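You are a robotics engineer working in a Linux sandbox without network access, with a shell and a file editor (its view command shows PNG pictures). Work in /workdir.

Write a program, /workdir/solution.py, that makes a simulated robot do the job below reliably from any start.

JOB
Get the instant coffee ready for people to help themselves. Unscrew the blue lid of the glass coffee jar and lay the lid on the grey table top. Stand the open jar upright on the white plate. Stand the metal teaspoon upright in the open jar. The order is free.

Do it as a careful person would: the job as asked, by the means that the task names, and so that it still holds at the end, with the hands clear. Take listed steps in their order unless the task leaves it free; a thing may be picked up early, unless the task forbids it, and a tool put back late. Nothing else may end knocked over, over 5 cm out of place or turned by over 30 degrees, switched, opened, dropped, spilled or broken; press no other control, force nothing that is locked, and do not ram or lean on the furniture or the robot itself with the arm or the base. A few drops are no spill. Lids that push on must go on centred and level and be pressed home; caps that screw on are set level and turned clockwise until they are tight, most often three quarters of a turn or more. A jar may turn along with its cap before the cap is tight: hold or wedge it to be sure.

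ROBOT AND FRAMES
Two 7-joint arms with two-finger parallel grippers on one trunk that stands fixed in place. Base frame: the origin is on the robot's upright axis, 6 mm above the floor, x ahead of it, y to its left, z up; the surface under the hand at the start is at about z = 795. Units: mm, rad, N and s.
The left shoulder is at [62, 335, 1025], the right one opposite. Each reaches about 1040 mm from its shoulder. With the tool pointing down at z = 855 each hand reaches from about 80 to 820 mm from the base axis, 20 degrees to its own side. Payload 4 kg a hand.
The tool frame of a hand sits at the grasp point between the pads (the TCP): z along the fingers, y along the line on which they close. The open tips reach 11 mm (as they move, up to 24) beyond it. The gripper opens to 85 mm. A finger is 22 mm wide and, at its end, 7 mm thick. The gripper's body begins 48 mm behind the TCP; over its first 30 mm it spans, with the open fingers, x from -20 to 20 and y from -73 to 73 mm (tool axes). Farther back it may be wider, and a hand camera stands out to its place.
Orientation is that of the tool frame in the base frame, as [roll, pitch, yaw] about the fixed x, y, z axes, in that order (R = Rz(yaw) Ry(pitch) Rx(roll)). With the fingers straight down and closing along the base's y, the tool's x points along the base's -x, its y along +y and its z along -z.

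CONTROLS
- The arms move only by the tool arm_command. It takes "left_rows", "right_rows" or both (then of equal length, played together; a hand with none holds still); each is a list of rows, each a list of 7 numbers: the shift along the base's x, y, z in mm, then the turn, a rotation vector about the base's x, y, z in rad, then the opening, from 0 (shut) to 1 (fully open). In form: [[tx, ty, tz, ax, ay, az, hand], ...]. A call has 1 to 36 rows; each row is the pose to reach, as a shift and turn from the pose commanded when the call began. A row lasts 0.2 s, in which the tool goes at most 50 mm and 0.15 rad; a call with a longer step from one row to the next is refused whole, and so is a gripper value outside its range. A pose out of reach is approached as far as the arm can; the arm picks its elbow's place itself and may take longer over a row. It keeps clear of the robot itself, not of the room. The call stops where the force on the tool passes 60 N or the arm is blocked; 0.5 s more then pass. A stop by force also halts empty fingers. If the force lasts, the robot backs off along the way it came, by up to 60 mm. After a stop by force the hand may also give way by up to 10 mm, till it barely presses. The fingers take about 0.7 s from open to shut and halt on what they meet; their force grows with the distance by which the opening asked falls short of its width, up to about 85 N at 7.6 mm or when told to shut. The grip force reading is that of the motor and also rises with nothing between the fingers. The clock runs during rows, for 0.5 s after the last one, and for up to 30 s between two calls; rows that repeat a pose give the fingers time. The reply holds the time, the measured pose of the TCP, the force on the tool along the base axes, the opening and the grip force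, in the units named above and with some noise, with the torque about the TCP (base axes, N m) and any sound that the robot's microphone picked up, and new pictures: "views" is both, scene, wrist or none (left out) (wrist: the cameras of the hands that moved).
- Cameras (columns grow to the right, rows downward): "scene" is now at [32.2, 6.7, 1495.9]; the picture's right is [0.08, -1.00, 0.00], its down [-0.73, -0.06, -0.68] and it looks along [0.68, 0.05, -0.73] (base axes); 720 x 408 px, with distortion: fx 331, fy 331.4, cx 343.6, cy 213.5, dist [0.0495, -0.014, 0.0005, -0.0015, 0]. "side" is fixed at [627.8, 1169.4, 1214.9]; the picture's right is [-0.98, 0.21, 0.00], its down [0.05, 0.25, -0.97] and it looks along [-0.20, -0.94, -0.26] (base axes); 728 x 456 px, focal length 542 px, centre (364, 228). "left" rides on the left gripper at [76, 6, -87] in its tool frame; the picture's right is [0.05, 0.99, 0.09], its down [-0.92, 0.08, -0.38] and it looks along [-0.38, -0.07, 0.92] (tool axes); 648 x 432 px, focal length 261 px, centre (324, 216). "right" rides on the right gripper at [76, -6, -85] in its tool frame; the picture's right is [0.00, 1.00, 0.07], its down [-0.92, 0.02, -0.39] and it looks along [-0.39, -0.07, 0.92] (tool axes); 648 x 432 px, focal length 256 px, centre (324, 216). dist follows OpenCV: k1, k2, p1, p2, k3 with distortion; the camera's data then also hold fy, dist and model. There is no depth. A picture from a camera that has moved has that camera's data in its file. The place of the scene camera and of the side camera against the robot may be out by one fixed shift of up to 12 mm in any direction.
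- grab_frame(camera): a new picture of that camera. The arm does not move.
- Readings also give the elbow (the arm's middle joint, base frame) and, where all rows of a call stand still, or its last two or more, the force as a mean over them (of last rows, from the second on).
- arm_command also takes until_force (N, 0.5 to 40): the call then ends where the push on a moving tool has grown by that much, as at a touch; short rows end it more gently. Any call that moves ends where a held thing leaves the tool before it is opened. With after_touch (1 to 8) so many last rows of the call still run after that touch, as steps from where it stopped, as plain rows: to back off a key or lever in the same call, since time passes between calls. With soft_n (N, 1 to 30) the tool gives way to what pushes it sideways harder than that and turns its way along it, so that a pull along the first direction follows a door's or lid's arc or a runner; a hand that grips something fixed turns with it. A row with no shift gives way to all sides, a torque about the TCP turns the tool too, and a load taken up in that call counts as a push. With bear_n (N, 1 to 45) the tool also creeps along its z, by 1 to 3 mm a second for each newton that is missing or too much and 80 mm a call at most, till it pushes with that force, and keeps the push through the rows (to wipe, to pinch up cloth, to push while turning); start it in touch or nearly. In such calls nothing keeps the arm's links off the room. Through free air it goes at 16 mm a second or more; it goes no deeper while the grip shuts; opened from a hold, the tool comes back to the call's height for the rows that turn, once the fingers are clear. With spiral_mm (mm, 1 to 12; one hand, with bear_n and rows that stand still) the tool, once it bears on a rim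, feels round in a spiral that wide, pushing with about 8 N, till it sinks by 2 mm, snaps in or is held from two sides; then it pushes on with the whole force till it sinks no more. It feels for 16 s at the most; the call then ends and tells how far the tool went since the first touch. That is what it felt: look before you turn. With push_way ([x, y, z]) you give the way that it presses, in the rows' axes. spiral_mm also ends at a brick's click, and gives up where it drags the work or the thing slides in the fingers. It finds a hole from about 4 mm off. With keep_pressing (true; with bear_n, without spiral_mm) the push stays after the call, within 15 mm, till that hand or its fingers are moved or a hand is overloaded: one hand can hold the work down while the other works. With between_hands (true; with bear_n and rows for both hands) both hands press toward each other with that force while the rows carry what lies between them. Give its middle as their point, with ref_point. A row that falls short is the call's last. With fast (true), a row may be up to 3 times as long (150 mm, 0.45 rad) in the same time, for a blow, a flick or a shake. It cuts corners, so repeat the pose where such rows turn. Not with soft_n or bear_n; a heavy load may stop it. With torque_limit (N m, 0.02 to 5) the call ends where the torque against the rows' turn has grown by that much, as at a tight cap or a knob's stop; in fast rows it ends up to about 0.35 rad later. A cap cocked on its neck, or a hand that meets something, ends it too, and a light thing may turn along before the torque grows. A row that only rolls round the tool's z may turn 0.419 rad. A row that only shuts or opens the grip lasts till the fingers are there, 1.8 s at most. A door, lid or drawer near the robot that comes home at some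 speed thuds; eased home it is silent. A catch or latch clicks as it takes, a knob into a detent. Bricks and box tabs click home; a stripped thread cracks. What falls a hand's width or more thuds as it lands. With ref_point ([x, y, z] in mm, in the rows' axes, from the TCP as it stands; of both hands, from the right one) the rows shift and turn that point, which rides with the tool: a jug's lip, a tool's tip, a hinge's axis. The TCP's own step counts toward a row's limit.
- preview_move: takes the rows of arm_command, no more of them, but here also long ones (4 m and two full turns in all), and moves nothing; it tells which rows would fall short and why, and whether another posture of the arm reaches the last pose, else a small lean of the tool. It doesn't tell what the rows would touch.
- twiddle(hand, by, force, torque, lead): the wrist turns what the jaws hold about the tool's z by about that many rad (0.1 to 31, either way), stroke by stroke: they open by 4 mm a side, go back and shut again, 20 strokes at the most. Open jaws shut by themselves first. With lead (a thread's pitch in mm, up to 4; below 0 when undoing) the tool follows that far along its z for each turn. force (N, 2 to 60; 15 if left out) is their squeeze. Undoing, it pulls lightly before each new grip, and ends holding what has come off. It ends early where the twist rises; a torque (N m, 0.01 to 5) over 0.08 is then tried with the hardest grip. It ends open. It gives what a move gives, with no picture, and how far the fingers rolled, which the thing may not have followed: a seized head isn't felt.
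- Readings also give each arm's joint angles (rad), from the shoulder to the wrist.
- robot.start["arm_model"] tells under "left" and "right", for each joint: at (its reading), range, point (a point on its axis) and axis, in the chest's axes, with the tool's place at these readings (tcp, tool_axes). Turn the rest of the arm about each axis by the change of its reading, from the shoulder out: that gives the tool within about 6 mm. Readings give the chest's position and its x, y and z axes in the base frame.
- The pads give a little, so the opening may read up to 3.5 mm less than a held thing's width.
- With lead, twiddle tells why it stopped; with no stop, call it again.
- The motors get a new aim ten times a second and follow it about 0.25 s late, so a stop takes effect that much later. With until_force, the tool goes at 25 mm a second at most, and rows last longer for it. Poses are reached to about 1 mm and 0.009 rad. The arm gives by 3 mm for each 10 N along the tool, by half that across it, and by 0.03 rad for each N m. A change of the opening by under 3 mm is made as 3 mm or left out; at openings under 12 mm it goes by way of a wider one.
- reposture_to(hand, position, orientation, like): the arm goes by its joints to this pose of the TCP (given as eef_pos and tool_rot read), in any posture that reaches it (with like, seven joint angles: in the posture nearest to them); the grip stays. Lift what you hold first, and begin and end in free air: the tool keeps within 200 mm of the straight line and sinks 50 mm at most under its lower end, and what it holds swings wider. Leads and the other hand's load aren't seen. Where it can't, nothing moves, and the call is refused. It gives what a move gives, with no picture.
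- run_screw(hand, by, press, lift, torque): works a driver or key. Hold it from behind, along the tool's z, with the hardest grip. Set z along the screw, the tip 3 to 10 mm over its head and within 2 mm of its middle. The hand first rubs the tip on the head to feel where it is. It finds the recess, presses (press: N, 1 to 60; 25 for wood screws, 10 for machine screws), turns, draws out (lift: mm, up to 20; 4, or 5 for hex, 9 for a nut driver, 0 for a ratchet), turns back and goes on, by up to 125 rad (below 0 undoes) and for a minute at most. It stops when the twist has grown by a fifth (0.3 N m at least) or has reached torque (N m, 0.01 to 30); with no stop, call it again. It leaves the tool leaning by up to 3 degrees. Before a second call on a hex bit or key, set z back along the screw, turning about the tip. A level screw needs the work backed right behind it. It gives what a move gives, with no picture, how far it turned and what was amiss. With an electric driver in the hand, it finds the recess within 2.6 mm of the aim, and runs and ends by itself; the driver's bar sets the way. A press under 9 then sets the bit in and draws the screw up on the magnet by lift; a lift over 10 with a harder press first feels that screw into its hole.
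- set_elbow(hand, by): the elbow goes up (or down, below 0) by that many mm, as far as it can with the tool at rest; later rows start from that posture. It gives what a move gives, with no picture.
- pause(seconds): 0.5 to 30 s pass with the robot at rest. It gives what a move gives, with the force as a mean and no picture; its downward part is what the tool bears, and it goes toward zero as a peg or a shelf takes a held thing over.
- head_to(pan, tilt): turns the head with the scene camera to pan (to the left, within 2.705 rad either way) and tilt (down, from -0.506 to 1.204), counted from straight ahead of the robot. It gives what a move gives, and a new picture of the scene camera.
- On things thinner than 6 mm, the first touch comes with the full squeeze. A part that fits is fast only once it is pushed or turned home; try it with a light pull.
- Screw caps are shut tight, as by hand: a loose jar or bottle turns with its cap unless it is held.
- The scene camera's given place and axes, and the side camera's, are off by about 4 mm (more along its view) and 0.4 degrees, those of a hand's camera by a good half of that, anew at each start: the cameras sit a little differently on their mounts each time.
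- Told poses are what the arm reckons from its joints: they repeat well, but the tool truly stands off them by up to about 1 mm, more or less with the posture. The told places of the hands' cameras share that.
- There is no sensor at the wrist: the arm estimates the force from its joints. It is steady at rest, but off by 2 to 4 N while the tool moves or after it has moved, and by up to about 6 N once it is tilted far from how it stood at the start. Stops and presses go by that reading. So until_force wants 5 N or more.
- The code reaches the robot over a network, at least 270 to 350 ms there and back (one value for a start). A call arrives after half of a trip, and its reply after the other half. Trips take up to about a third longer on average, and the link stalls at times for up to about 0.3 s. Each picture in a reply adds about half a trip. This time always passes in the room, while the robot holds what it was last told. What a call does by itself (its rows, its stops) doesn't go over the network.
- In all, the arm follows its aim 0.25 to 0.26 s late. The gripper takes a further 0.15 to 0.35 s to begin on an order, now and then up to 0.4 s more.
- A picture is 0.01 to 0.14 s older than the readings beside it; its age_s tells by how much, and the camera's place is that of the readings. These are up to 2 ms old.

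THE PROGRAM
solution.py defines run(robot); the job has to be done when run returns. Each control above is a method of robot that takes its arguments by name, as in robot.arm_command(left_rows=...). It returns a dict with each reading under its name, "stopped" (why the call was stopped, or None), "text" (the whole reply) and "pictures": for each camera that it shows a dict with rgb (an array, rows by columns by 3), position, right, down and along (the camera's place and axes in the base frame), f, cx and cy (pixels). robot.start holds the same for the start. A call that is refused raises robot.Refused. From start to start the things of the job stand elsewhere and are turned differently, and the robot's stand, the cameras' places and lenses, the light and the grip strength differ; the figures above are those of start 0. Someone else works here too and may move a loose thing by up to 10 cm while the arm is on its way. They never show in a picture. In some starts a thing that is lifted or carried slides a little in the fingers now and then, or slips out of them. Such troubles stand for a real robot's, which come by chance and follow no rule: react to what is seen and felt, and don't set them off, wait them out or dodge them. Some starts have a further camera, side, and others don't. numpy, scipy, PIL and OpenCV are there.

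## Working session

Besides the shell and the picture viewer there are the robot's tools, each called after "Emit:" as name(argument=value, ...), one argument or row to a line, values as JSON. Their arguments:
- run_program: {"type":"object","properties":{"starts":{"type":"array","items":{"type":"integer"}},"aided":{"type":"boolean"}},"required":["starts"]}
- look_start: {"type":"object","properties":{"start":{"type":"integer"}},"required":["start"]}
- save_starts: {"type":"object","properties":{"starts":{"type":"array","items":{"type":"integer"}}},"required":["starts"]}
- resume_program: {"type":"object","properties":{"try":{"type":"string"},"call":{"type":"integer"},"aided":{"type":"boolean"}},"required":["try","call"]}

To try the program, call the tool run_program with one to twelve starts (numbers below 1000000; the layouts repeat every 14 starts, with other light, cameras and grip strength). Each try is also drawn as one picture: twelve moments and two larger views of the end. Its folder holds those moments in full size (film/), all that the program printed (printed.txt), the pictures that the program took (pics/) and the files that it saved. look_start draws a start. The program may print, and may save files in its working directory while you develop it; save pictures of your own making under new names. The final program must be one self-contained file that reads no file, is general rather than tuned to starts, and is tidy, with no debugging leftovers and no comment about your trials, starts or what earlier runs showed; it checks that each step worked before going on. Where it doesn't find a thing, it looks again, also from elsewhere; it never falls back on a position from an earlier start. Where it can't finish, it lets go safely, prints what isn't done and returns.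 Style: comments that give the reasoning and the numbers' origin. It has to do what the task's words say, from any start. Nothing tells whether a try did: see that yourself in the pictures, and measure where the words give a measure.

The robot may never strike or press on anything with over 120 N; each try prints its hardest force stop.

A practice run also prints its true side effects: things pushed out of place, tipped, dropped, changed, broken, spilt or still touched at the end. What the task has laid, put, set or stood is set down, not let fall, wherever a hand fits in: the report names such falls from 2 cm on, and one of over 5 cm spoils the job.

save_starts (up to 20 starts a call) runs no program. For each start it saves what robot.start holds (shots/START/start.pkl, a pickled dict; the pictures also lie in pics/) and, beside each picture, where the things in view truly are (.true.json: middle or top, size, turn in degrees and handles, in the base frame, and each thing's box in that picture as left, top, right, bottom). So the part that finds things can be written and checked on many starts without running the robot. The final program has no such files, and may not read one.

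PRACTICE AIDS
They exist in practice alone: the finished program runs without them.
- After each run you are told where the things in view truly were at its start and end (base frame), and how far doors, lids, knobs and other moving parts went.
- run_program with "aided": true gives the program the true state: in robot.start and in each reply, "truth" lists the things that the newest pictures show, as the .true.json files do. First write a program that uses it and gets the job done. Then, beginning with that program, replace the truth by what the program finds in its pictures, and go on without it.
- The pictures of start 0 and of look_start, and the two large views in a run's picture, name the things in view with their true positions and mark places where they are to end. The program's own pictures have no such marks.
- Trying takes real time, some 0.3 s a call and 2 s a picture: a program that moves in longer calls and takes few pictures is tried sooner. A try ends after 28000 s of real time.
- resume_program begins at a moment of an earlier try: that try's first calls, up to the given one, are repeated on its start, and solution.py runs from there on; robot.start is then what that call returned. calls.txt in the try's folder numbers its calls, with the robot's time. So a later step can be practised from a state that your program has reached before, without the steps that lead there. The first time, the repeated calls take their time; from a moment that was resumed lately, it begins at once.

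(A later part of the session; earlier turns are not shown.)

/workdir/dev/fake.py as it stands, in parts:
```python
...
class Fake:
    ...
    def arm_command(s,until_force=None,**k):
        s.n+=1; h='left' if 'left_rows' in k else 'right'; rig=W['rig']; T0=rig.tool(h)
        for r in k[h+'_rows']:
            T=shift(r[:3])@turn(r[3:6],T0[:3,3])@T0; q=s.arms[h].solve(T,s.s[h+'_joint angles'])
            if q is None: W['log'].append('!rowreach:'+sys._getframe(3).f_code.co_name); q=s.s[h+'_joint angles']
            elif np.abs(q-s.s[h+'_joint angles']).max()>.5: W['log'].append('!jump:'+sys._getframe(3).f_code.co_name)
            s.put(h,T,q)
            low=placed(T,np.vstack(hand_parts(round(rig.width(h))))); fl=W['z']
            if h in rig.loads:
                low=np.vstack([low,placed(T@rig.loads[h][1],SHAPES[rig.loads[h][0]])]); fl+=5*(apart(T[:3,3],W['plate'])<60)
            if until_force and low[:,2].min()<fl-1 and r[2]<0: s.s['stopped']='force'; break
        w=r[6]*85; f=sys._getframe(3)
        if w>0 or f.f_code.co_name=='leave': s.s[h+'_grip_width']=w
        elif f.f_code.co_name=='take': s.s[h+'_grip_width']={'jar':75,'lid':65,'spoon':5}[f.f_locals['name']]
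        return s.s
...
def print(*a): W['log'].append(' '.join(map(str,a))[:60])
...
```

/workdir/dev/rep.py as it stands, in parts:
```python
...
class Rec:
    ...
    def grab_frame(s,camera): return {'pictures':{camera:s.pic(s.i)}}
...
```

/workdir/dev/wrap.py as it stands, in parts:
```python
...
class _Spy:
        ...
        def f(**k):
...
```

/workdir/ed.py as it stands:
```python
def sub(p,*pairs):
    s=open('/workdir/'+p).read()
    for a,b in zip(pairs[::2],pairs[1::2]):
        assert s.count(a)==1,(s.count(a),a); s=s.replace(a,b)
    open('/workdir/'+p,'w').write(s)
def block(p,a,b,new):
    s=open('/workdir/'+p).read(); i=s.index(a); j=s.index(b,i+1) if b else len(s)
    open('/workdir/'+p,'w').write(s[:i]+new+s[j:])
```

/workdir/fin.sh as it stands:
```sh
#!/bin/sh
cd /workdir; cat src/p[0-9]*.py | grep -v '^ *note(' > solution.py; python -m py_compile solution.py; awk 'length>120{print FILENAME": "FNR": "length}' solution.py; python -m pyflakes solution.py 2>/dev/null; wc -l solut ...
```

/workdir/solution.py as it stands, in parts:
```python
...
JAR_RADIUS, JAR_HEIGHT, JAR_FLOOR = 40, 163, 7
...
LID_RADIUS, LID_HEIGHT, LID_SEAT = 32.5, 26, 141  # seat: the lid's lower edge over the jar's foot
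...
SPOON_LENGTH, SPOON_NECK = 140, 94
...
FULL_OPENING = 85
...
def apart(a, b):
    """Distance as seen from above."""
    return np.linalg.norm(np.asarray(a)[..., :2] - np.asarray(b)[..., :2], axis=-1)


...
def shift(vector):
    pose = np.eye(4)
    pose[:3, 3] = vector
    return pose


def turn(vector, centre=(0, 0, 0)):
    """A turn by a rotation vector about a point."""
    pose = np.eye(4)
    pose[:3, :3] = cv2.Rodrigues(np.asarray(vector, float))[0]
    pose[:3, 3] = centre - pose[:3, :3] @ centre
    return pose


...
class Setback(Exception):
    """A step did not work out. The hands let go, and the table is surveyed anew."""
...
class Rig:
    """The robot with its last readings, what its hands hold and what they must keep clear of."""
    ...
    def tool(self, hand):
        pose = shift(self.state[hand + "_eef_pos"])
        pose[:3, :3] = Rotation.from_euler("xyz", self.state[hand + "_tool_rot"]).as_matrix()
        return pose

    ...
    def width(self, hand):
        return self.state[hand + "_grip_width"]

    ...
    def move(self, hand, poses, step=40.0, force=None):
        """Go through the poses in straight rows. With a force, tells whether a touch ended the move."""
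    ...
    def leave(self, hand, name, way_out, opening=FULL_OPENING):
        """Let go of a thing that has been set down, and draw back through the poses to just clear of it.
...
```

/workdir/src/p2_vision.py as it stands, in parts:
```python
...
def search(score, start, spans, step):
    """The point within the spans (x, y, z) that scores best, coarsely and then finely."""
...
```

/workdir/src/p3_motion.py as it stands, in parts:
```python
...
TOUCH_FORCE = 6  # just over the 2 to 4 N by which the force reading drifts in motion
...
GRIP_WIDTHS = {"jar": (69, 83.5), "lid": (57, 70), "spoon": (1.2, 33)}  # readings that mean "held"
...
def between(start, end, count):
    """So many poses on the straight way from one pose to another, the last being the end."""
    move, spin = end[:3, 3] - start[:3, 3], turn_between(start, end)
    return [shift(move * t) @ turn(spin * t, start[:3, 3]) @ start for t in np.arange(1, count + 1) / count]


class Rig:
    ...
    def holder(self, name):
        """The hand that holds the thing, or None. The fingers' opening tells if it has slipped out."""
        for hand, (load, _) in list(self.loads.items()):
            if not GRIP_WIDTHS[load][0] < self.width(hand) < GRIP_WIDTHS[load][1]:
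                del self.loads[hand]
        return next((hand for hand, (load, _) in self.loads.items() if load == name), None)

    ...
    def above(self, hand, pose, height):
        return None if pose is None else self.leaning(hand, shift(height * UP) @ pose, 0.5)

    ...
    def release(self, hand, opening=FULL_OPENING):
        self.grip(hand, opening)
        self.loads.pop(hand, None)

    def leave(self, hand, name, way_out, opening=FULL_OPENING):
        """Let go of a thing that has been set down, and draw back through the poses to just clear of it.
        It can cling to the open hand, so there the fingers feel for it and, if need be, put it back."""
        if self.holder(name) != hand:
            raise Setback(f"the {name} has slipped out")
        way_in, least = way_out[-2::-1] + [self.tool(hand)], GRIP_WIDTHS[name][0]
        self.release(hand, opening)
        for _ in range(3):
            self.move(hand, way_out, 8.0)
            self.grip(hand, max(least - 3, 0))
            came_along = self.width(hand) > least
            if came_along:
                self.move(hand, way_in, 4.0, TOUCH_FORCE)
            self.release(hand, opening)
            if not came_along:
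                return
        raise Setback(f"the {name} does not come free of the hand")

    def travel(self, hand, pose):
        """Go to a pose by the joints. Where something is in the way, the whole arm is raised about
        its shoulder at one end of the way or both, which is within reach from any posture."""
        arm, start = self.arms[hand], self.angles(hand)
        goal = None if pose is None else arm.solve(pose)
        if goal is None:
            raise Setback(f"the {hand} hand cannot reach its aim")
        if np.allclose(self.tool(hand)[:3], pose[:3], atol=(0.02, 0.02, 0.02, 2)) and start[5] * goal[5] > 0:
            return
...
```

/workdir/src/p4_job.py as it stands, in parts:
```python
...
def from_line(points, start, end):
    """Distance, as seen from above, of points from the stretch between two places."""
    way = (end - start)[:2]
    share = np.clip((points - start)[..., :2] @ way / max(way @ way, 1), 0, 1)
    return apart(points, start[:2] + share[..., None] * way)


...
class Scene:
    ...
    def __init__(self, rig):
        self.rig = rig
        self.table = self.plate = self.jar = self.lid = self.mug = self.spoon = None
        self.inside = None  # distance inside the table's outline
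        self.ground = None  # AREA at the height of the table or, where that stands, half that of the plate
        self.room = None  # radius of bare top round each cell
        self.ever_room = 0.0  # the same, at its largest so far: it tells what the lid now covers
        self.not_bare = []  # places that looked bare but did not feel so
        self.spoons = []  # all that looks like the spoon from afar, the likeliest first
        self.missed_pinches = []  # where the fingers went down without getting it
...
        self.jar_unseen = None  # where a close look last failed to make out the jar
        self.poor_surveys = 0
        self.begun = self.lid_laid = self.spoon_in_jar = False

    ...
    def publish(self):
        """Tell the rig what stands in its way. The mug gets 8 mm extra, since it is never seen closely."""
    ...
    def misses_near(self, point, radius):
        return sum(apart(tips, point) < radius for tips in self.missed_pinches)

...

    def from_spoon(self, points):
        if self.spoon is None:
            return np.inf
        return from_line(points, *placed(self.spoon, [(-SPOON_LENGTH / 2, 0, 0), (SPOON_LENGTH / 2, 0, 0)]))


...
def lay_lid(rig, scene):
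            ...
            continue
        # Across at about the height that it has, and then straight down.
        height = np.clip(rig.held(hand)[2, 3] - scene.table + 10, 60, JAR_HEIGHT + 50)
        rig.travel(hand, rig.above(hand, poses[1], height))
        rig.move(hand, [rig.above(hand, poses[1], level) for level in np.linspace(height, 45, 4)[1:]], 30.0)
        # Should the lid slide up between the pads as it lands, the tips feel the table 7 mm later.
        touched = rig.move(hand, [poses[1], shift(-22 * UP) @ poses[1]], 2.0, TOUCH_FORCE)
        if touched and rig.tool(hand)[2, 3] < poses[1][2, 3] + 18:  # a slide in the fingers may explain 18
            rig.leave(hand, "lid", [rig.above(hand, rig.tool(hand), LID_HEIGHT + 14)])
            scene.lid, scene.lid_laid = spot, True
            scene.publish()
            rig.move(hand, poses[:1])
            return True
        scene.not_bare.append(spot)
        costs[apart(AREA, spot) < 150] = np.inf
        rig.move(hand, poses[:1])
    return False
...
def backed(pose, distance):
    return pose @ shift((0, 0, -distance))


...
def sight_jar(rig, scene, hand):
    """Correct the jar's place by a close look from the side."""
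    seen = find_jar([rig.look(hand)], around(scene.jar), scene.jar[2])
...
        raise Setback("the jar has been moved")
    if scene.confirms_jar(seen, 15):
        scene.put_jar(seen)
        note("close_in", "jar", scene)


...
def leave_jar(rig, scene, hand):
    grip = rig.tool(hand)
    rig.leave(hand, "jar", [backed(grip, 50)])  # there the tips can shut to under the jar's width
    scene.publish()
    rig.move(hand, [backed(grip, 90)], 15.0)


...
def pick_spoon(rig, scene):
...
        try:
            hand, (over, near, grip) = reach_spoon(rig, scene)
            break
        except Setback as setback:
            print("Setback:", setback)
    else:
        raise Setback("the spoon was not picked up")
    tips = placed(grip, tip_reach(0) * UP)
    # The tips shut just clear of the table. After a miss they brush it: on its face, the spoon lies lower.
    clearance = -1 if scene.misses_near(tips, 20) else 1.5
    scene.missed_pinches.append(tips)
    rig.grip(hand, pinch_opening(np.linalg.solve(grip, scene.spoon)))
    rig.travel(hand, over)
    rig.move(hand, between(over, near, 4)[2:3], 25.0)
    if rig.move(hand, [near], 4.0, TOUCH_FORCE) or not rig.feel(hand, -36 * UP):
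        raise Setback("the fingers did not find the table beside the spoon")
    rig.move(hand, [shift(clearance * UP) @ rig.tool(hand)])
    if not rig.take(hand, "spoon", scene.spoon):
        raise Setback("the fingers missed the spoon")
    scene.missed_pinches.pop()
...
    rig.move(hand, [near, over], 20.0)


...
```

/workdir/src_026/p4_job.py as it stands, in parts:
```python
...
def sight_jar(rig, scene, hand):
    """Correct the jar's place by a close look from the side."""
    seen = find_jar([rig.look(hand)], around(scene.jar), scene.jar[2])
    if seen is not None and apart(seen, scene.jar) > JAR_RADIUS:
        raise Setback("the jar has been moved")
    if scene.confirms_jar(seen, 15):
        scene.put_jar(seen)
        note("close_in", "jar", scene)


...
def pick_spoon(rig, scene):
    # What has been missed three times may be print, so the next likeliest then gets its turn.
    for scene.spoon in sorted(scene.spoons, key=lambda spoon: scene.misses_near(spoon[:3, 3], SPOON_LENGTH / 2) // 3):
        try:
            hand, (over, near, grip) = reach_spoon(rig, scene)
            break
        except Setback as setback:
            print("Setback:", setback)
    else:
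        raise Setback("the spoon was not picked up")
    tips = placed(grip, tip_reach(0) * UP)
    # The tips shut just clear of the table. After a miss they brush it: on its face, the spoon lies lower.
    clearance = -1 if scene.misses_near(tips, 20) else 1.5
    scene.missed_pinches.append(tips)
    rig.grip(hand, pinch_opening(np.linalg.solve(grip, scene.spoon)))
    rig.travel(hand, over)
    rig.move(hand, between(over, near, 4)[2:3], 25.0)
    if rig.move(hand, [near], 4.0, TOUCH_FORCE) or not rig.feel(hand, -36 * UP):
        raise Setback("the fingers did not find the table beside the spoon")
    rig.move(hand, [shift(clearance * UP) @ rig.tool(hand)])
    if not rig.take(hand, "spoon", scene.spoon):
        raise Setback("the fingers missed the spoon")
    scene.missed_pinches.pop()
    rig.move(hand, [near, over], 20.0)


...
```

```bash
cd /workdir && PYTHONPATH=. python - <<'EOF'
from ed import *
sub('src/p4_job.py',
'''    if seen is not None and apart(seen, scene.jar) > JAR_RADIUS:
        raise Setback("the jar has been moved")
''','''    # White on its label can make it seem narrower, and so farther off. If it truly is, the fingers just miss it.
    if seen is not None and from_line(seen, scene.jar, scene.jar + 100 * rig.tool(hand)[:3, 2]) > 20:
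        raise Setback("the jar has been moved")
''',
'''        self.missed_pinches = []  # where the fingers went down without getting it
''','''        self.missed_pinches = []  # where the fingers went down without getting it
        self.look_alikes = []  # where it seemed to be while they got it elsewhere
''',
'''    def from_spoon(self, points):
''','''    def doubt(self, spoon):
        """Above 0 for what may be only print: a known look-alike, or what has been missed three times."""
        known = any(apart(place, spoon[:3, 3]) < 40 for place in self.look_alikes)
        return known + self.misses_near(spoon[:3, 3], SPOON_LENGTH / 2) // 3

    def from_spoon(self, points):
''',
'''    # What has been missed three times may be print, so the next likeliest then gets its turn.
    for scene.spoon in sorted(scene.spoons, key=lambda spoon: scene.misses_near(spoon[:3, 3], SPOON_LENGTH / 2) // 3):
''','''    for scene.spoon in sorted(scene.spoons, key=scene.doubt):
''',
'''    scene.missed_pinches.pop()
''','''    scene.missed_pinches.pop()
    scene.look_alikes += [spoon[:3, 3] for spoon in scene.spoons if apart(spoon[:3, 3], tips) > SPOON_LENGTH]
''')
EOF
./mk.sh; python dev/fake.py "range(0,8)"; cat > dev/exp_drag.py <<'EOF'

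def _real_run(robot):
    rig = Rig(robot); h = 'left'
    def tr(tag):
        o = robot.grab_frame(camera='right')
        print(tag, [(t['centre'], t['tilt']) for t in o['truth'] if t['name'] in ('coffee jar', 'side plate')], rig.width(h))
    g = rig.grip
    def grip(*a): g(*a); tr('grip %s' % (a,))
    rig.grip = grip
    rig.holder = lambda name: h
    home = rig.tool(h)
    rig.leave(h, 'jar', [backed(home, 50)])
    rig.move(h, [backed(home, 90)], 15.0); tr('end')
EOF
cat src/p[0-9]*.py dev/wrap.py dev/exp_drag.py > solution.py
```

```text
(no output)
```

Emit:
resume_program(
  try="031_start55",
  call=54,
  aided=true,
)

```text
start 55: the program crashed; ended at 213 s after 20 calls; force stops 0; side effects: the hand isn't clear of coffee jar; picture: runs/038_start55/film.png
truly, at the start (base frame, mm): coffee jar middle [684.0, -80.0, 883.0], turned -60.0 degrees; sorting table top top [513.0, 0.0, 801.0], turned -94.0 degrees; side plate middle [717.0, 375.0, 811.0], turned 169.0 degrees; teaspoon middle [603.0, -205.0, 808.0], turned 82.0 degrees; lid middle [684.0, -80.0, 955.0], turned -46.0 degrees; original contract middle [422.0, -108.0, 803.0], turned -95.0 degrees; requisition form middle [404.0, 139.0, 802.0], its own corners [[282.0, 266.0, 802.0], [250.0, 53.0, 802.0], [526.0, 12.0, 802.0], [558.0, 225.0, 802.0]], 100% lying open; blank paper block middle [380.0, -446.0, 816.0], turned -101.0 degrees
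truly, at the end (base frame, mm): coffee jar middle [697.0, 394.0, 889.0], turned -18.0 degrees; sorting table top top [513.0, 0.0, 801.0], turned -94.0 degrees; side plate middle [702.0, 386.0, 811.0], turned 170.0 degrees; teaspoon middle [603.0, -205.0, 808.0], turned 82.0 degrees; circular middle [425.0, 408.0, 802.0], its own corners [[288.0, 520.0, 802.0], [283.0, 304.0, 802.0], [562.0, 297.0, 802.0], [567.0, 512.0, 802.0]], 100% lying open; requisition form middle [404.0, 139.0, 802.0], its own corners [[282.0, 266.0, 802.0], [250.0, 53.0, 802.0], [526.0, 12.0, 802.0], [558.0, 225.0, 802.0]], 100% lying open
grip ('left', 85) [([710.0, 384.0, 889.0], 0), ([717.0, 375.0, 811.0], 0)] 85.1
grip ('left', 66) [([669.0, 411.0, 892.0], 6), ([702.0, 386.0, 811.0], 0)] 75.5
grip ('left', 85) [([681.0, 404.0, 889.0], 0), ([702.0, 386.0, 811.0], 0)] 84.8
grip ('left', 66) [([681.0, 405.0, 889.0], 0), ([702.0, 386.0, 811.0], 0)] 76.8
grip ('left', 85) [([687.0, 401.0, 889.0], 0), ([702.0, 386.0, 811.0], 0)] 85.1
grip ('left', 66) [([688.0, 401.0, 889.0], 0), ([702.0, 386.0, 811.0], 0)] 76.8
grip ('left', 85) [([697.0, 394.0, 889.0], 0), ([702.0, 386.0, 811.0], 0)] 85.1
calls 20 real 52 cpu 0
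Traceback (most recent call last):
  File "solution.py", line 1811, in run
    try: _real_run(spy)
         ~~~~~~~~~^^^^^
  File "solution.py", line 1825, in _real_run
    rig.leave(h, 'jar', [backed(home, 50)])
    ~~~~~~~~~^^^^^^^^^^^^^^^^^^^^^^^^^^^^^^
  File "solution.py", line 820, in leave
    raise Setback(f"the {name} does not come free of the hand")
<run_path>.Setback: the jar does not come free of the hand
```

```bash
cd /workdir && PYTHONPATH=. python - <<'EOF'
from ed import *
block('src/p3_motion.py','    def leave(','    def travel(','''    def finds(self, hand, name):
        """Shut the fingers to just under a thing's width, and tell whether it is between them."""
        self.grip(hand, max(GRIP_WIDTHS[name][0] - 3, 0))
        return self.width(hand) > GRIP_WIDTHS[name][0]

    def leave(self, hand, name, way_out, opening=FULL_OPENING):
        """Let go of a thing that has been set down, and draw back through the poses to just clear of it.
        It can cling to the open hand, so there the fingers feel for it and, if need be, set it down anew."""
        if self.holder(name) != hand:
            raise Setback(f"the {name} has slipped out")
        start = self.tool(hand)
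        self.release(hand, opening)
        for _ in range(3):
            self.move(hand, [shift((self.tool(hand) - start)[:3, 3]) @ pose for pose in way_out], 8.0)
            came_along = self.finds(hand, name)
            if came_along:
                self.move(hand, way_out[-2::-1] + [start], 4.0, TOUCH_FORCE)
            self.release(hand, opening)
            if not came_along:
                return
        raise Setback(f"the {name} does not come free of the hand")

''')
sub('src/p4_job.py',
'''    grip = rig.tool(hand)
    rig.leave(hand, "jar", [backed(grip, 50)])  # there the tips can shut to under the jar's width
    scene.publish()
    rig.move(hand, [backed(grip, 90)], 15.0)
''','''    """A jar that has tilted in the grip rocks back against the open hand; a second grip centres it."""
    rig.grip(hand, FULL_OPENING)
    if rig.finds(hand, "jar"):
        rig.leave(hand, "jar", [backed(rig.tool(hand), 50)])
    else:
        rig.release(hand)
    scene.publish()
    rig.move(hand, [backed(rig.tool(hand), 40)], 15.0)
''',
'''[rig.above(hand, rig.tool(hand), LID_HEIGHT + 14)]''','''between(rig.tool(hand), poses[0], 3)[1:2]''')
EOF
cat src/p[0-9]*.py dev/wrap.py dev/exp_drag.py | sed 's/backed(home, 90)/backed(rig.tool(h), 40)/' > solution.py
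```

```text
(no output)
```

Emit:
resume_program(
  try="031_start55",
  call=54,
  aided=true,
)

```text
start 55: the program ran to its end; ended at 207 s after 15 calls; force stops 0; side effects: none; picture: runs/039_start55/film.png
truly, at the start (base frame, mm): coffee jar middle [684.0, -80.0, 883.0], turned -60.0 degrees; sorting table top top [513.0, 0.0, 801.0], turned -94.0 degrees; side plate middle [717.0, 375.0, 811.0], turned 169.0 degrees; teaspoon middle [603.0, -205.0, 808.0], turned 82.0 degrees; lid middle [684.0, -80.0, 955.0], turned -46.0 degrees; original contract middle [422.0, -108.0, 803.0], turned -95.0 degrees; requisition form middle [404.0, 139.0, 802.0], its own corners [[282.0, 266.0, 802.0], [250.0, 53.0, 802.0], [526.0, 12.0, 802.0], [558.0, 225.0, 802.0]], 100% lying open; blank paper block middle [380.0, -446.0, 816.0], turned -101.0 degrees
truly, at the end (base frame, mm): coffee jar middle [688.0, 399.0, 889.0], turned -18.0 degrees; sorting table top top [513.0, 0.0, 801.0], turned -94.0 degrees; side plate middle [701.0, 387.0, 811.0], turned 170.0 degrees; teaspoon middle [603.0, -205.0, 808.0], turned 82.0 degrees; circular middle [425.0, 408.0, 802.0], its own corners [[288.0, 520.0, 802.0], [283.0, 304.0, 802.0], [562.0, 297.0, 802.0], [567.0, 512.0, 802.0]], 100% lying open; requisition form middle [404.0, 139.0, 802.0], its own corners [[282.0, 266.0, 802.0], [250.0, 53.0, 802.0], [526.0, 12.0, 802.0], [558.0, 225.0, 802.0]], 100% lying open
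grip ('left', 85) [([710.0, 384.0, 889.0], 0), ([717.0, 375.0, 811.0], 0)] 85.1
grip ('left', 66) [([669.0, 411.0, 891.0], 5), ([701.0, 387.0, 811.0], 0)] 75.5
grip ('left', 85) [([688.0, 399.0, 889.0], 0), ([701.0, 387.0, 811.0], 0)] 84.8
grip ('left', 66) [([688.0, 399.0, 889.0], 0), ([701.0, 387.0, 811.0], 0)] 65.9
grip ('left', 85) [([688.0, 399.0, 889.0], 0), ([701.0, 387.0, 811.0], 0)] 84.8
end [([688.0, 399.0, 889.0], 0), ([701.0, 387.0, 811.0], 0)] 84.8
calls 15 real 31 cpu 0
```

```bash
cd /workdir && PYTHONPATH=. python - <<'EOF'
from ed import *
sub('src/p3_motion.py','def finds(','def close_on(','self.finds(','self.close_on(')
sub('src/p4_job.py',
'''    if rig.finds(hand, "jar"):
        rig.leave(hand, "jar", [backed(rig.tool(hand), 50)])
    else:
        rig.release(hand)
''','''    rig.close_on(hand, "jar")
    rig.leave(hand, "jar", [backed(rig.tool(hand), JAR_RADIUS + 10)])
''',
'''between(rig.tool(hand), poses[0], 3)[1:2]''','''[rig.above(hand, poses[1], LID_HEIGHT + 10)]''')
EOF
./mk.sh; python dev/fake.py "range(0,12)"
```

```text
0 J[227.4  43.7] P[ 249.2 -151.2] S[380.2 109.2]@13 M[237.6 470.6] n78 2s H=l az-2.2 ['plate', 'plate'] | Setback: the jar has slipped out | A=l lean0.00 beta0 | Setback: the spoon does not come free of the hand | Done
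1 J[ 724.1 -196.1] P[751.3 247.1] S[ 738.6 -289.1]@33 M[ 730.7 -506.3] n79 4s H=l az-1.1 ['[610.  20.]', 'plate'] | Setback: the jar has slipped out | A=r lean0.00 beta0 | Setback: the spoon does not come free of the hand | Done
2 J[ 649.3 -156.5] P[625.3 128.6] S[ 558. -182.]@-92 M[ 649.  -433.6] n77 2s H=r az1.0 ['plate', 'plate'] | Setback: the jar has slipped out | A=r lean0.00 beta0 | Setback: the spoon does not come free of the hand | Done
3 J[ 687.7 -141.8] P[729.1 172.5] S[ 704.9 -302. ]@-125 M[ 661. -569.] n79 3s H=l az-1.1 ['stay', 'plate'] | Setback: the jar has slipped out | A=r lean0.00 beta0 | Setback: the spoon does not come free of the hand | Done
4 J[591.6 124.8] P[623.2 347.2] S[ 623.2 -175.8]@-44 M[ 656. -376.] n85 4s H=l az-1.2 ['[530. 120.]', 'plate'] | Setback: the jar has slipped out | A=r lean0.00 beta0 | Setback: the spoon does not come free of the hand | Done
5 J[606.6  37.7] P[672.8 377.8] S[ 784.2 -207.7]@-1 M[ 703.7 -378.4] n85 4s H=l az-1.2 ['[570.  80.]', 'plate'] | Setback: the jar has slipped out | A=r lean0.05 beta0 | Setback: the spoon does not come free of the hand | Done
6 J[691.5 147.2] P[694.5 358.5] S[ 726.6 -238.2]@33 M[ 636.1 -410.8] n83 5s H=l az-1.0 ['[570.  60.]', 'plate'] | Setback: the jar has slipped out | A=r lean0.00 beta0 | Setback: the spoon does not come free of the hand | Done
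7 J[ 605.2 -216.7] P[683.3 265.8] S[ 692.9 -193.9]@-96 M[ 706.6 -489.1] n76 3s H=r az1.0 ['plate', 'plate'] | Setback: the jar has slipped out | A=r lean0.00 beta0 | Setback: the spoon does not come free of the hand | Done
8 J[ 606.  -293.9] P[662.1  94.2] S[ 572.9 -110.3]@-71 M[ 696.4 -490.3] n77 2s H=r az1.0 ['plate', 'plate'] | Setback: the jar has slipped out | A=r lean0.00 beta0 | Setback: the spoon does not come free of the hand | Done
9 J[321.8  36.1] P[ 272.4 -181.2] S[425.6 263.4]@22 M[361.  478.5] n78 2s H=l az-1.9 ['plate', 'plate'] | Setback: the jar has slipped out | A=l lean0.00 beta0 | Setback: the spoon does not come free of the hand | Done
10 J[ 756.4 -260.9] P[705.4 285.5] S[ 672.6 -214.4]@-140 M[ 728.  -450.6] n94 6s H=r az0.6 ['[670. 120.]'] | Setback: the jar has slipped out | H=l az-1.0 ['plate'] | A=r lean0.00 beta0 | Setback: the spoon does not come free of the hand | Done
11 J[384.7 -56.1] P[ 422.5 -268.3] S[448.4 203.6]@115 M[439.4 529.4] n75 2s H=l az-1.8 ['plate', 'plate'] | Setback: the jar has slipped out | A=l lean0.00 beta0 | Setback: the spoon does not come free of the hand | Done
```

Emit:
run_program(
  starts=[55,46,47,38,40,34],
  aided=true,
)

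```text
start 55: the program ran to its end; ended at 445 s after 172 calls; force stops 0; side effects: none; picture: runs/040_start55/film.png
truly, at the start (base frame, mm): coffee jar middle [684.0, -80.0, 883.0], turned -60.0 degrees; sorting table top top [513.0, 0.0, 801.0], turned -94.0 degrees; side plate middle [717.0, 375.0, 811.0], turned 169.0 degrees; teaspoon middle [603.0, -205.0, 808.0], turned 82.0 degrees; lid middle [684.0, -80.0, 955.0], turned -46.0 degrees; original contract middle [422.0, -108.0, 803.0], turned -95.0 degrees; requisition form middle [404.0, 139.0, 802.0], its own corners [[282.0, 266.0, 802.0], [250.0, 53.0, 802.0], [526.0, 12.0, 802.0], [558.0, 225.0, 802.0]], 100% lying open; blank paper block middle [380.0, -446.0, 816.0], turned -101.0 degrees
truly, at the end (base frame, mm): coffee jar middle [721.0, 377.0, 889.0], turned -33.0 degrees; sorting table top top [513.0, 0.0, 801.0], turned -94.0 degrees; side plate middle [717.0, 375.0, 811.0], turned 169.0 degrees; teaspoon middle [722.0, 371.0, 892.0], turned -67.0 degrees; blank paper block middle [380.0, -446.0, 816.0], turned -101.0 degrees; circular middle [425.0, 408.0, 802.0], its own corners [[288.0, 520.0, 802.0], [283.0, 304.0, 802.0], [562.0, 297.0, 802.0], [567.0, 512.0, 802.0]], 100% lying open; mug middle [717.0, -366.0, 849.0], turned -90.0 degrees
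Setback: stopped in row 5 (right hand): the held thing left the tool; the commanded pose is now the measured one
Done: the lid lies on the table, and the jar stands on the plate with the spoon in it.
calls 172 real 882 cpu 48

start 46: the program ran to its end; ended at 408 s after 158 calls; force stops 0; side effects: none; picture: runs/040_start46/film.png
truly, at the start (base frame, mm): coffee jar middle [678.0, -154.0, 889.0], turned -7.0 degrees; sorting table top top [457.0, -55.0, 808.0], turned -91.0 degrees; side plate middle [663.0, 181.0, 818.0], turned -128.0 degrees; teaspoon middle [531.0, -125.0, 815.0], turned 70.0 degrees; requisition form middle [339.0, 77.0, 808.0], its own corners [[210.0, 197.0, 808.0], [191.0, -19.0, 808.0], [469.0, -43.0, 808.0], [488.0, 172.0, 808.0]], 100% lying open; original contract middle [354.0, -268.0, 810.0], turned -72.0 degrees; circular middle [344.0, 347.0, 808.0], its own corners [[201.0, 450.0, 808.0], [208.0, 234.0, 808.0], [487.0, 244.0, 808.0], [479.0, 460.0, 808.0]], 100% lying open
truly, at the end (base frame, mm): coffee jar middle [663.0, 180.0, 896.0], turned -3.0 degrees; sorting table top top [457.0, -55.0, 808.0], turned -91.0 degrees; side plate middle [663.0, 181.0, 818.0], turned -128.0 degrees; teaspoon middle [654.0, 171.0, 901.0], turned 167.0 degrees; mug middle [598.0, -566.0, 855.0], turned -135.0 degrees; lid middle [596.0, 346.0, 821.0], turned -38.0 degrees; blank paper block middle [318.0, -520.0, 823.0], turned -82.0 degrees; circular middle [344.0, 347.0, 808.0], its own corners [[201.0, 450.0, 808.0], [208.0, 234.0, 808.0], [487.0, 244.0, 808.0], [479.0, 460.0, 808.0]], 100% lying open; original contract middle [354.0, -268.0, 810.0], turned -72.0 degrees
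Setback: the jar is not where it was
Done: the lid lies on the table, and the jar stands on the plate with the spoon in it.
calls 158 real 799 cpu 43

start 47: the program ran to its end; ended at 479 s after 192 calls; force stops 0; side effects: none; picture: runs/040_start47/film.png
truly, at the start (base frame, mm): coffee jar middle [436.0, 226.0, 881.0], turned 20.0 degrees; sorting table top top [597.0, -17.0, 799.0], turned 87.0 degrees; side plate middle [430.0, -225.0, 809.0], turned 99.0 degrees; teaspoon middle [413.0, 70.0, 806.0], turned 104.0 degrees; lid middle [436.0, 226.0, 954.0], turned 108.0 degrees; mug middle [433.0, 394.0, 847.0], turned 81.0 degrees
truly, at the end (base frame, mm): coffee jar middle [429.0, -229.0, 887.0], turned 13.0 degrees; sorting table top top [597.0, -17.0, 799.0], turned 87.0 degrees; side plate middle [430.0, -225.0, 809.0], turned 99.0 degrees; teaspoon middle [436.0, -223.0, 890.0], turned 116.0 degrees; mug middle [433.0, 394.0, 847.0], turned 81.0 degrees; circular middle [697.0, -423.0, 800.0], its own corners [[836.0, -530.0, 799.0], [836.0, -314.0, 800.0], [557.0, -315.0, 799.0], [557.0, -531.0, 799.0]], 100% lying open
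Setback: stopped in row 5 (left hand): the held thing left the tool; the commanded pose is now the measured one
Setback: the fingers missed the spoon
Done: the lid lies on the table, and the jar stands on the plate with the spoon in it.
calls 192 real 903 cpu 55

start 38: the program ran to its end; ended at 430 s after 164 calls; force stops 0; side effects: none; picture: runs/040_start38/film.png
truly, at the start (base frame, mm): coffee jar middle [724.0, -105.0, 881.0], turned 75.0 degrees; sorting table top top [621.0, -125.0, 800.0], turned -85.0 degrees; side plate middle [751.0, 166.0, 809.0], turned 43.0 degrees; teaspoon middle [849.0, -149.0, 807.0], turned -95.0 degrees; lid middle [724.0, -105.0, 953.0], turned 75.0 degrees; requisition form middle [490.0, -7.0, 800.0], its own corners [[348.0, 98.0, 800.0], [353.0, -118.0, 800.0], [632.0, -111.0, 800.0], [627.0, 104.0, 800.0]], 100% lying open; original contract middle [608.0, -311.0, 801.0], turned -90.0 degrees; circular middle [465.0, 262.0, 800.0], its own corners [[312.0, 349.0, 800.0], [343.0, 135.0, 800.0], [619.0, 175.0, 800.0], [588.0, 389.0, 800.0]], 100% lying open
truly, at the end (base frame, mm): coffee jar middle [749.0, 163.0, 887.0], turned 56.0 degrees; sorting table top top [621.0, -125.0, 800.0], turned -85.0 degrees; side plate middle [751.0, 166.0, 809.0], turned 43.0 degrees; teaspoon middle [750.0, 164.0, 891.0], turned -67.0 degrees; blank paper block middle [594.0, -572.0, 814.0], turned -94.0 degrees; lid middle [660.0, 324.0, 812.0], turned 37.0 degrees; original contract middle [608.0, -311.0, 801.0], turned -90.0 degrees; circular middle [465.0, 262.0, 800.0], its own corners [[312.0, 349.0, 800.0], [343.0, 135.0, 800.0], [619.0, 175.0, 800.0], [588.0, 389.0, 800.0]], 100%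 lying open
Setback: the fingers missed the spoon
Done: the lid lies on the table, and the jar stands on the plate with the spoon in it.
calls 164 real 875 cpu 43

start 40: the program ran to its end; ended at 522 s after 200 calls; force stops 0; side effects: none; picture: runs/040_start40/film.png
truly, at the start (base frame, mm): coffee jar middle [724.0, -82.0, 877.0], turned -116.0 degrees; sorting table top top [610.0, -96.0, 796.0], turned -97.0 degrees; side plate middle [804.0, 267.0, 806.0], turned 74.0 degrees; teaspoon middle [770.0, -281.0, 803.0], turned 128.0 degrees; original contract middle [508.0, -266.0, 798.0], turned -118.0 degrees; lid middle [724.0, -82.0, 950.0], turned -72.0 degrees; requisition form middle [507.0, 47.0, 796.0], its own corners [[391.0, 180.0, 796.0], [349.0, -32.0, 796.0], [623.0, -85.0, 796.0], [665.0, 127.0, 796.0]], 100% lying open
truly, at the end (base frame, mm): coffee jar middle [807.0, 271.0, 883.0], turned -85.0 degrees; sorting table top top [610.0, -96.0, 796.0], turned -97.0 degrees; side plate middle [804.0, 267.0, 806.0], turned 74.0 degrees; teaspoon middle [810.0, 264.0, 884.0], turned -39.0 degrees; blank paper block middle [418.0, -545.0, 811.0], turned -98.0 degrees; circular middle [540.0, 315.0, 796.0], its own corners [[408.0, 433.0, 796.0], [393.0, 217.0, 796.0], [672.0, 198.0, 796.0], [687.0, 413.0, 796.0]], 100% lying open; original contract middle [508.0, -266.0, 798.0], turned -118.0 degrees; mug middle [713.0, -593.0, 843.0], turned -46.0 degrees
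Setback: stopped in row 5 (right hand): the held thing left the tool; the commanded pose is now the measured one
Setback: stopped (right hand): the held thing left the tool; the commanded pose is now the measured one
Done: the lid lies on the table, and the jar stands on the plate with the spoon in it.
calls 200 real 963 cpu 57

start 34: the program ran to its end; ended at 387 s after 138 calls; force stops 0; side effects: none; picture: runs/040_start34/film.png
truly, at the start (base frame, mm): coffee jar middle [743.0, -47.0, 889.0], turned -55.0 degrees; sorting table top top [529.0, 14.0, 808.0], turned -93.0 degrees; side plate middle [748.0, 311.0, 817.0], turned -140.0 degrees; teaspoon middle [665.0, -260.0, 815.0], turned -125.0 degrees; requisition form middle [415.0, 150.0, 808.0], its own corners [[290.0, 274.0, 808.0], [264.0, 59.0, 808.0], [541.0, 26.0, 808.0], [567.0, 241.0, 808.0]], 100% lying open; original contract middle [405.0, -110.0, 809.0], turned -94.0 degrees
truly, at the end (base frame, mm): coffee jar middle [754.0, 311.0, 895.0], turned -35.0 degrees; sorting table top top [529.0, 14.0, 808.0], turned -93.0 degrees; side plate middle [748.0, 311.0, 817.0], turned -140.0 degrees; mug middle [657.0, -447.0, 855.0], turned -36.0 degrees; blank paper block middle [386.0, -443.0, 822.0], turned -93.0 degrees; circular middle [429.0, 420.0, 808.0], its own corners [[289.0, 527.0, 808.0], [290.0, 311.0, 808.0], [569.0, 312.0, 808.0], [568.0, 528.0, 808.0]], 100% lying open
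Done: the lid lies on the table, and the jar stands on the plate with the spoon in it.
calls 138 real 740 cpu 34
```

```bash
cd /workdir && PYTHONPATH=. python - <<'EOF'
from ed import *
sub('dev/fake.py',"        if w>0 or f.f_code.co_name=='leave': s.s[h+'_grip_width']=w","        if w>0 or f.f_code.co_name=='close_on': s.s[h+'_grip_width']=75 if f.f_back.f_code.co_name=='leave_jar' and w<80 else w")
EOF
python dev/fake.py "range(0,3)" v | cut -c1-200; python - <<'EOF'
import glob,re
for d in sorted(glob.glob('/workdir/runs/0[2-4]*_start*/log.txt')):
    L=[l for l in open(d)]; out=[]
    for k,l in enumerate(L):
        if 'pick_spoon/take/grip' in l:
            w=re.search(r' w (\S+) (\S+)',l); nx=[x for x in L[k+1:] if x.startswith('#') and ' w ' in x][:3]
            c=[x for x in L[:k] if x.startswith('CLOSE spoon')][-1]; c=re.sub(r' +',' ',c[c.find('err'):]).strip()
            out.append(f"sp {w[1]}/{w[2][:2]}>"+','.join(re.search(r' w (\S+)',x)[1][:-1] for x in nx[:2]))
        elif 'left the tool' in l: out.append('SLIP@'+l.split()[2].split('/',1)[-1])
    if out: print(d.split('/')[-2],' | '.join(out))
EOF
```

```text
0 J[227.4  43.7] P[ 249.2 -151.2] S[380.2 109.2]@13 M[237.6 470.6] n72 2s H=l az-2.2 ['plate', 'plate'] | A=l lean0.00 beta0 | Done
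1 J[ 724.1 -196.1] P[751.3 247.1] S[ 738.6 -289.1]@33 M[ 730.7 -506.3] n73 3s H=l az-1.1 ['[610.  20.]', 'plate'] | A=r lean0.00 beta0 | Done
2 J[ 649.3 -156.5] P[625.3 128.6] S[ 558. -182.]@-92 M[ 649.  -433.6] n71 2s H=r az1.0 ['plate', 'plate'] | A=r lean0.00 beta0 | Done
020_start35 sp 7.20/42>7.2,7.2
020_start36 sp 7.00/69>7.0,7.0
020_start37 sp 6.80/90>0.0,10.0 | SLIP@pick_spoon/move | sp 7.10/89>6.8,0.0 | SLIP@pass_spoon/travel | sp 6.80/88>6.8,6.8
020_start41 sp 6.80/67>6.8,6.8 | sp 6.80/66>6.8,6.8 | sp 7.10/67>7.1,7.1
020_start42 sp 0.00/41>10.0,10.0 | sp 6.80/53>6.8,6.8
020_start43 sp 6.80/85>0.0,10.1 | SLIP@pick_spoon/move | sp 6.80/85>6.8,0.0 | SLIP@pass_spoon/travel | sp 7.20/84>7.2,7.2
021_start21 sp 6.80/61>6.8,0.0 | SLIP@pass_spoon/travel | sp 6.80/61>6.8,6.8
021_start25 sp 7.20/43>7.2,7.2
021_start29 sp 0.00/63>9.9,9.9 | sp 0.00/60>9.9,9.9
021_start34 sp 7.20/71>7.2,7.2
021_start35 sp 6.70/42>0.0,9.9 | SLIP@pick_spoon/move | sp 7.20/42>0.0,9.9 | SLIP@pick_spoon/move | sp 7.20/42>7.2,7.2
021_start38 sp 0.00/50>10.1,10.1 | sp 6.30/61>6.3,6.3
021_start40 sp 6.80/74>6.8,6.8
021_start41 sp 6.80/67>6.8,6.8
022_start29 sp 0.00/63>9.9,9.9
024_start37 sp 0.00/73>10.0,10.0
025_start29 sp 28.10/78>28.1,28.1
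027_start51 SLIP@travel
031_start37 sp 7.10/89>7.1,0.0 | SLIP@pass_spoon/travel | sp 7.10/88>7.1,7.1
031_start41 sp 6.80/67>6.8,6.8
031_start46 sp 6.80/89>6.8,6.8
031_start47 sp 0.00/38>10.0,10.0 | sp 7.20/47>0.0,10.0 | SLIP@pick_spoon/move | sp 7.20/46>0.8,10.8 | sp 0.00/38>10.0,10.0 | sp 3.20/42>2.9,2.9
031_start51 sp 7.20/44>7.2,7.2
031_start55 sp 4.00/60>0.0,9.9 | SLIP@pick_spoon/move | sp 7.20/63>7.2,6.7
040_start34 sp 7.20/71>7.2,6.8
040_start38 sp 0.00/49>10.1,10.1 | sp 6.70/60>6.7,6.7
040_start40 sp 6.80/74>0.0,10.0 | SLIP@pick_spoon/move | sp 6.80/74>6.8,0.0 | SLIP@pass_spoon/travel | sp 6.80/73>6.8,6.8
040_start46 sp 7.20/89>7.2,7.2
040_start47 sp 7.20/46>0.0,10.0 | SLIP@pick_spoon/move | sp 0.00/37>10.0,10.0 | sp 7.20/46>7.2,7.2
040_start55 sp 6.70/64>0.0,9.9 | SLIP@pick_spoon/move | sp 6.70/63>6.7,6.7
```

```bash
cd /workdir && ./fin.sh && cp solution.py dev/final_041.py && rm -rf src_041 && cp -r src src_041
```

```text
1756 solution.py
```

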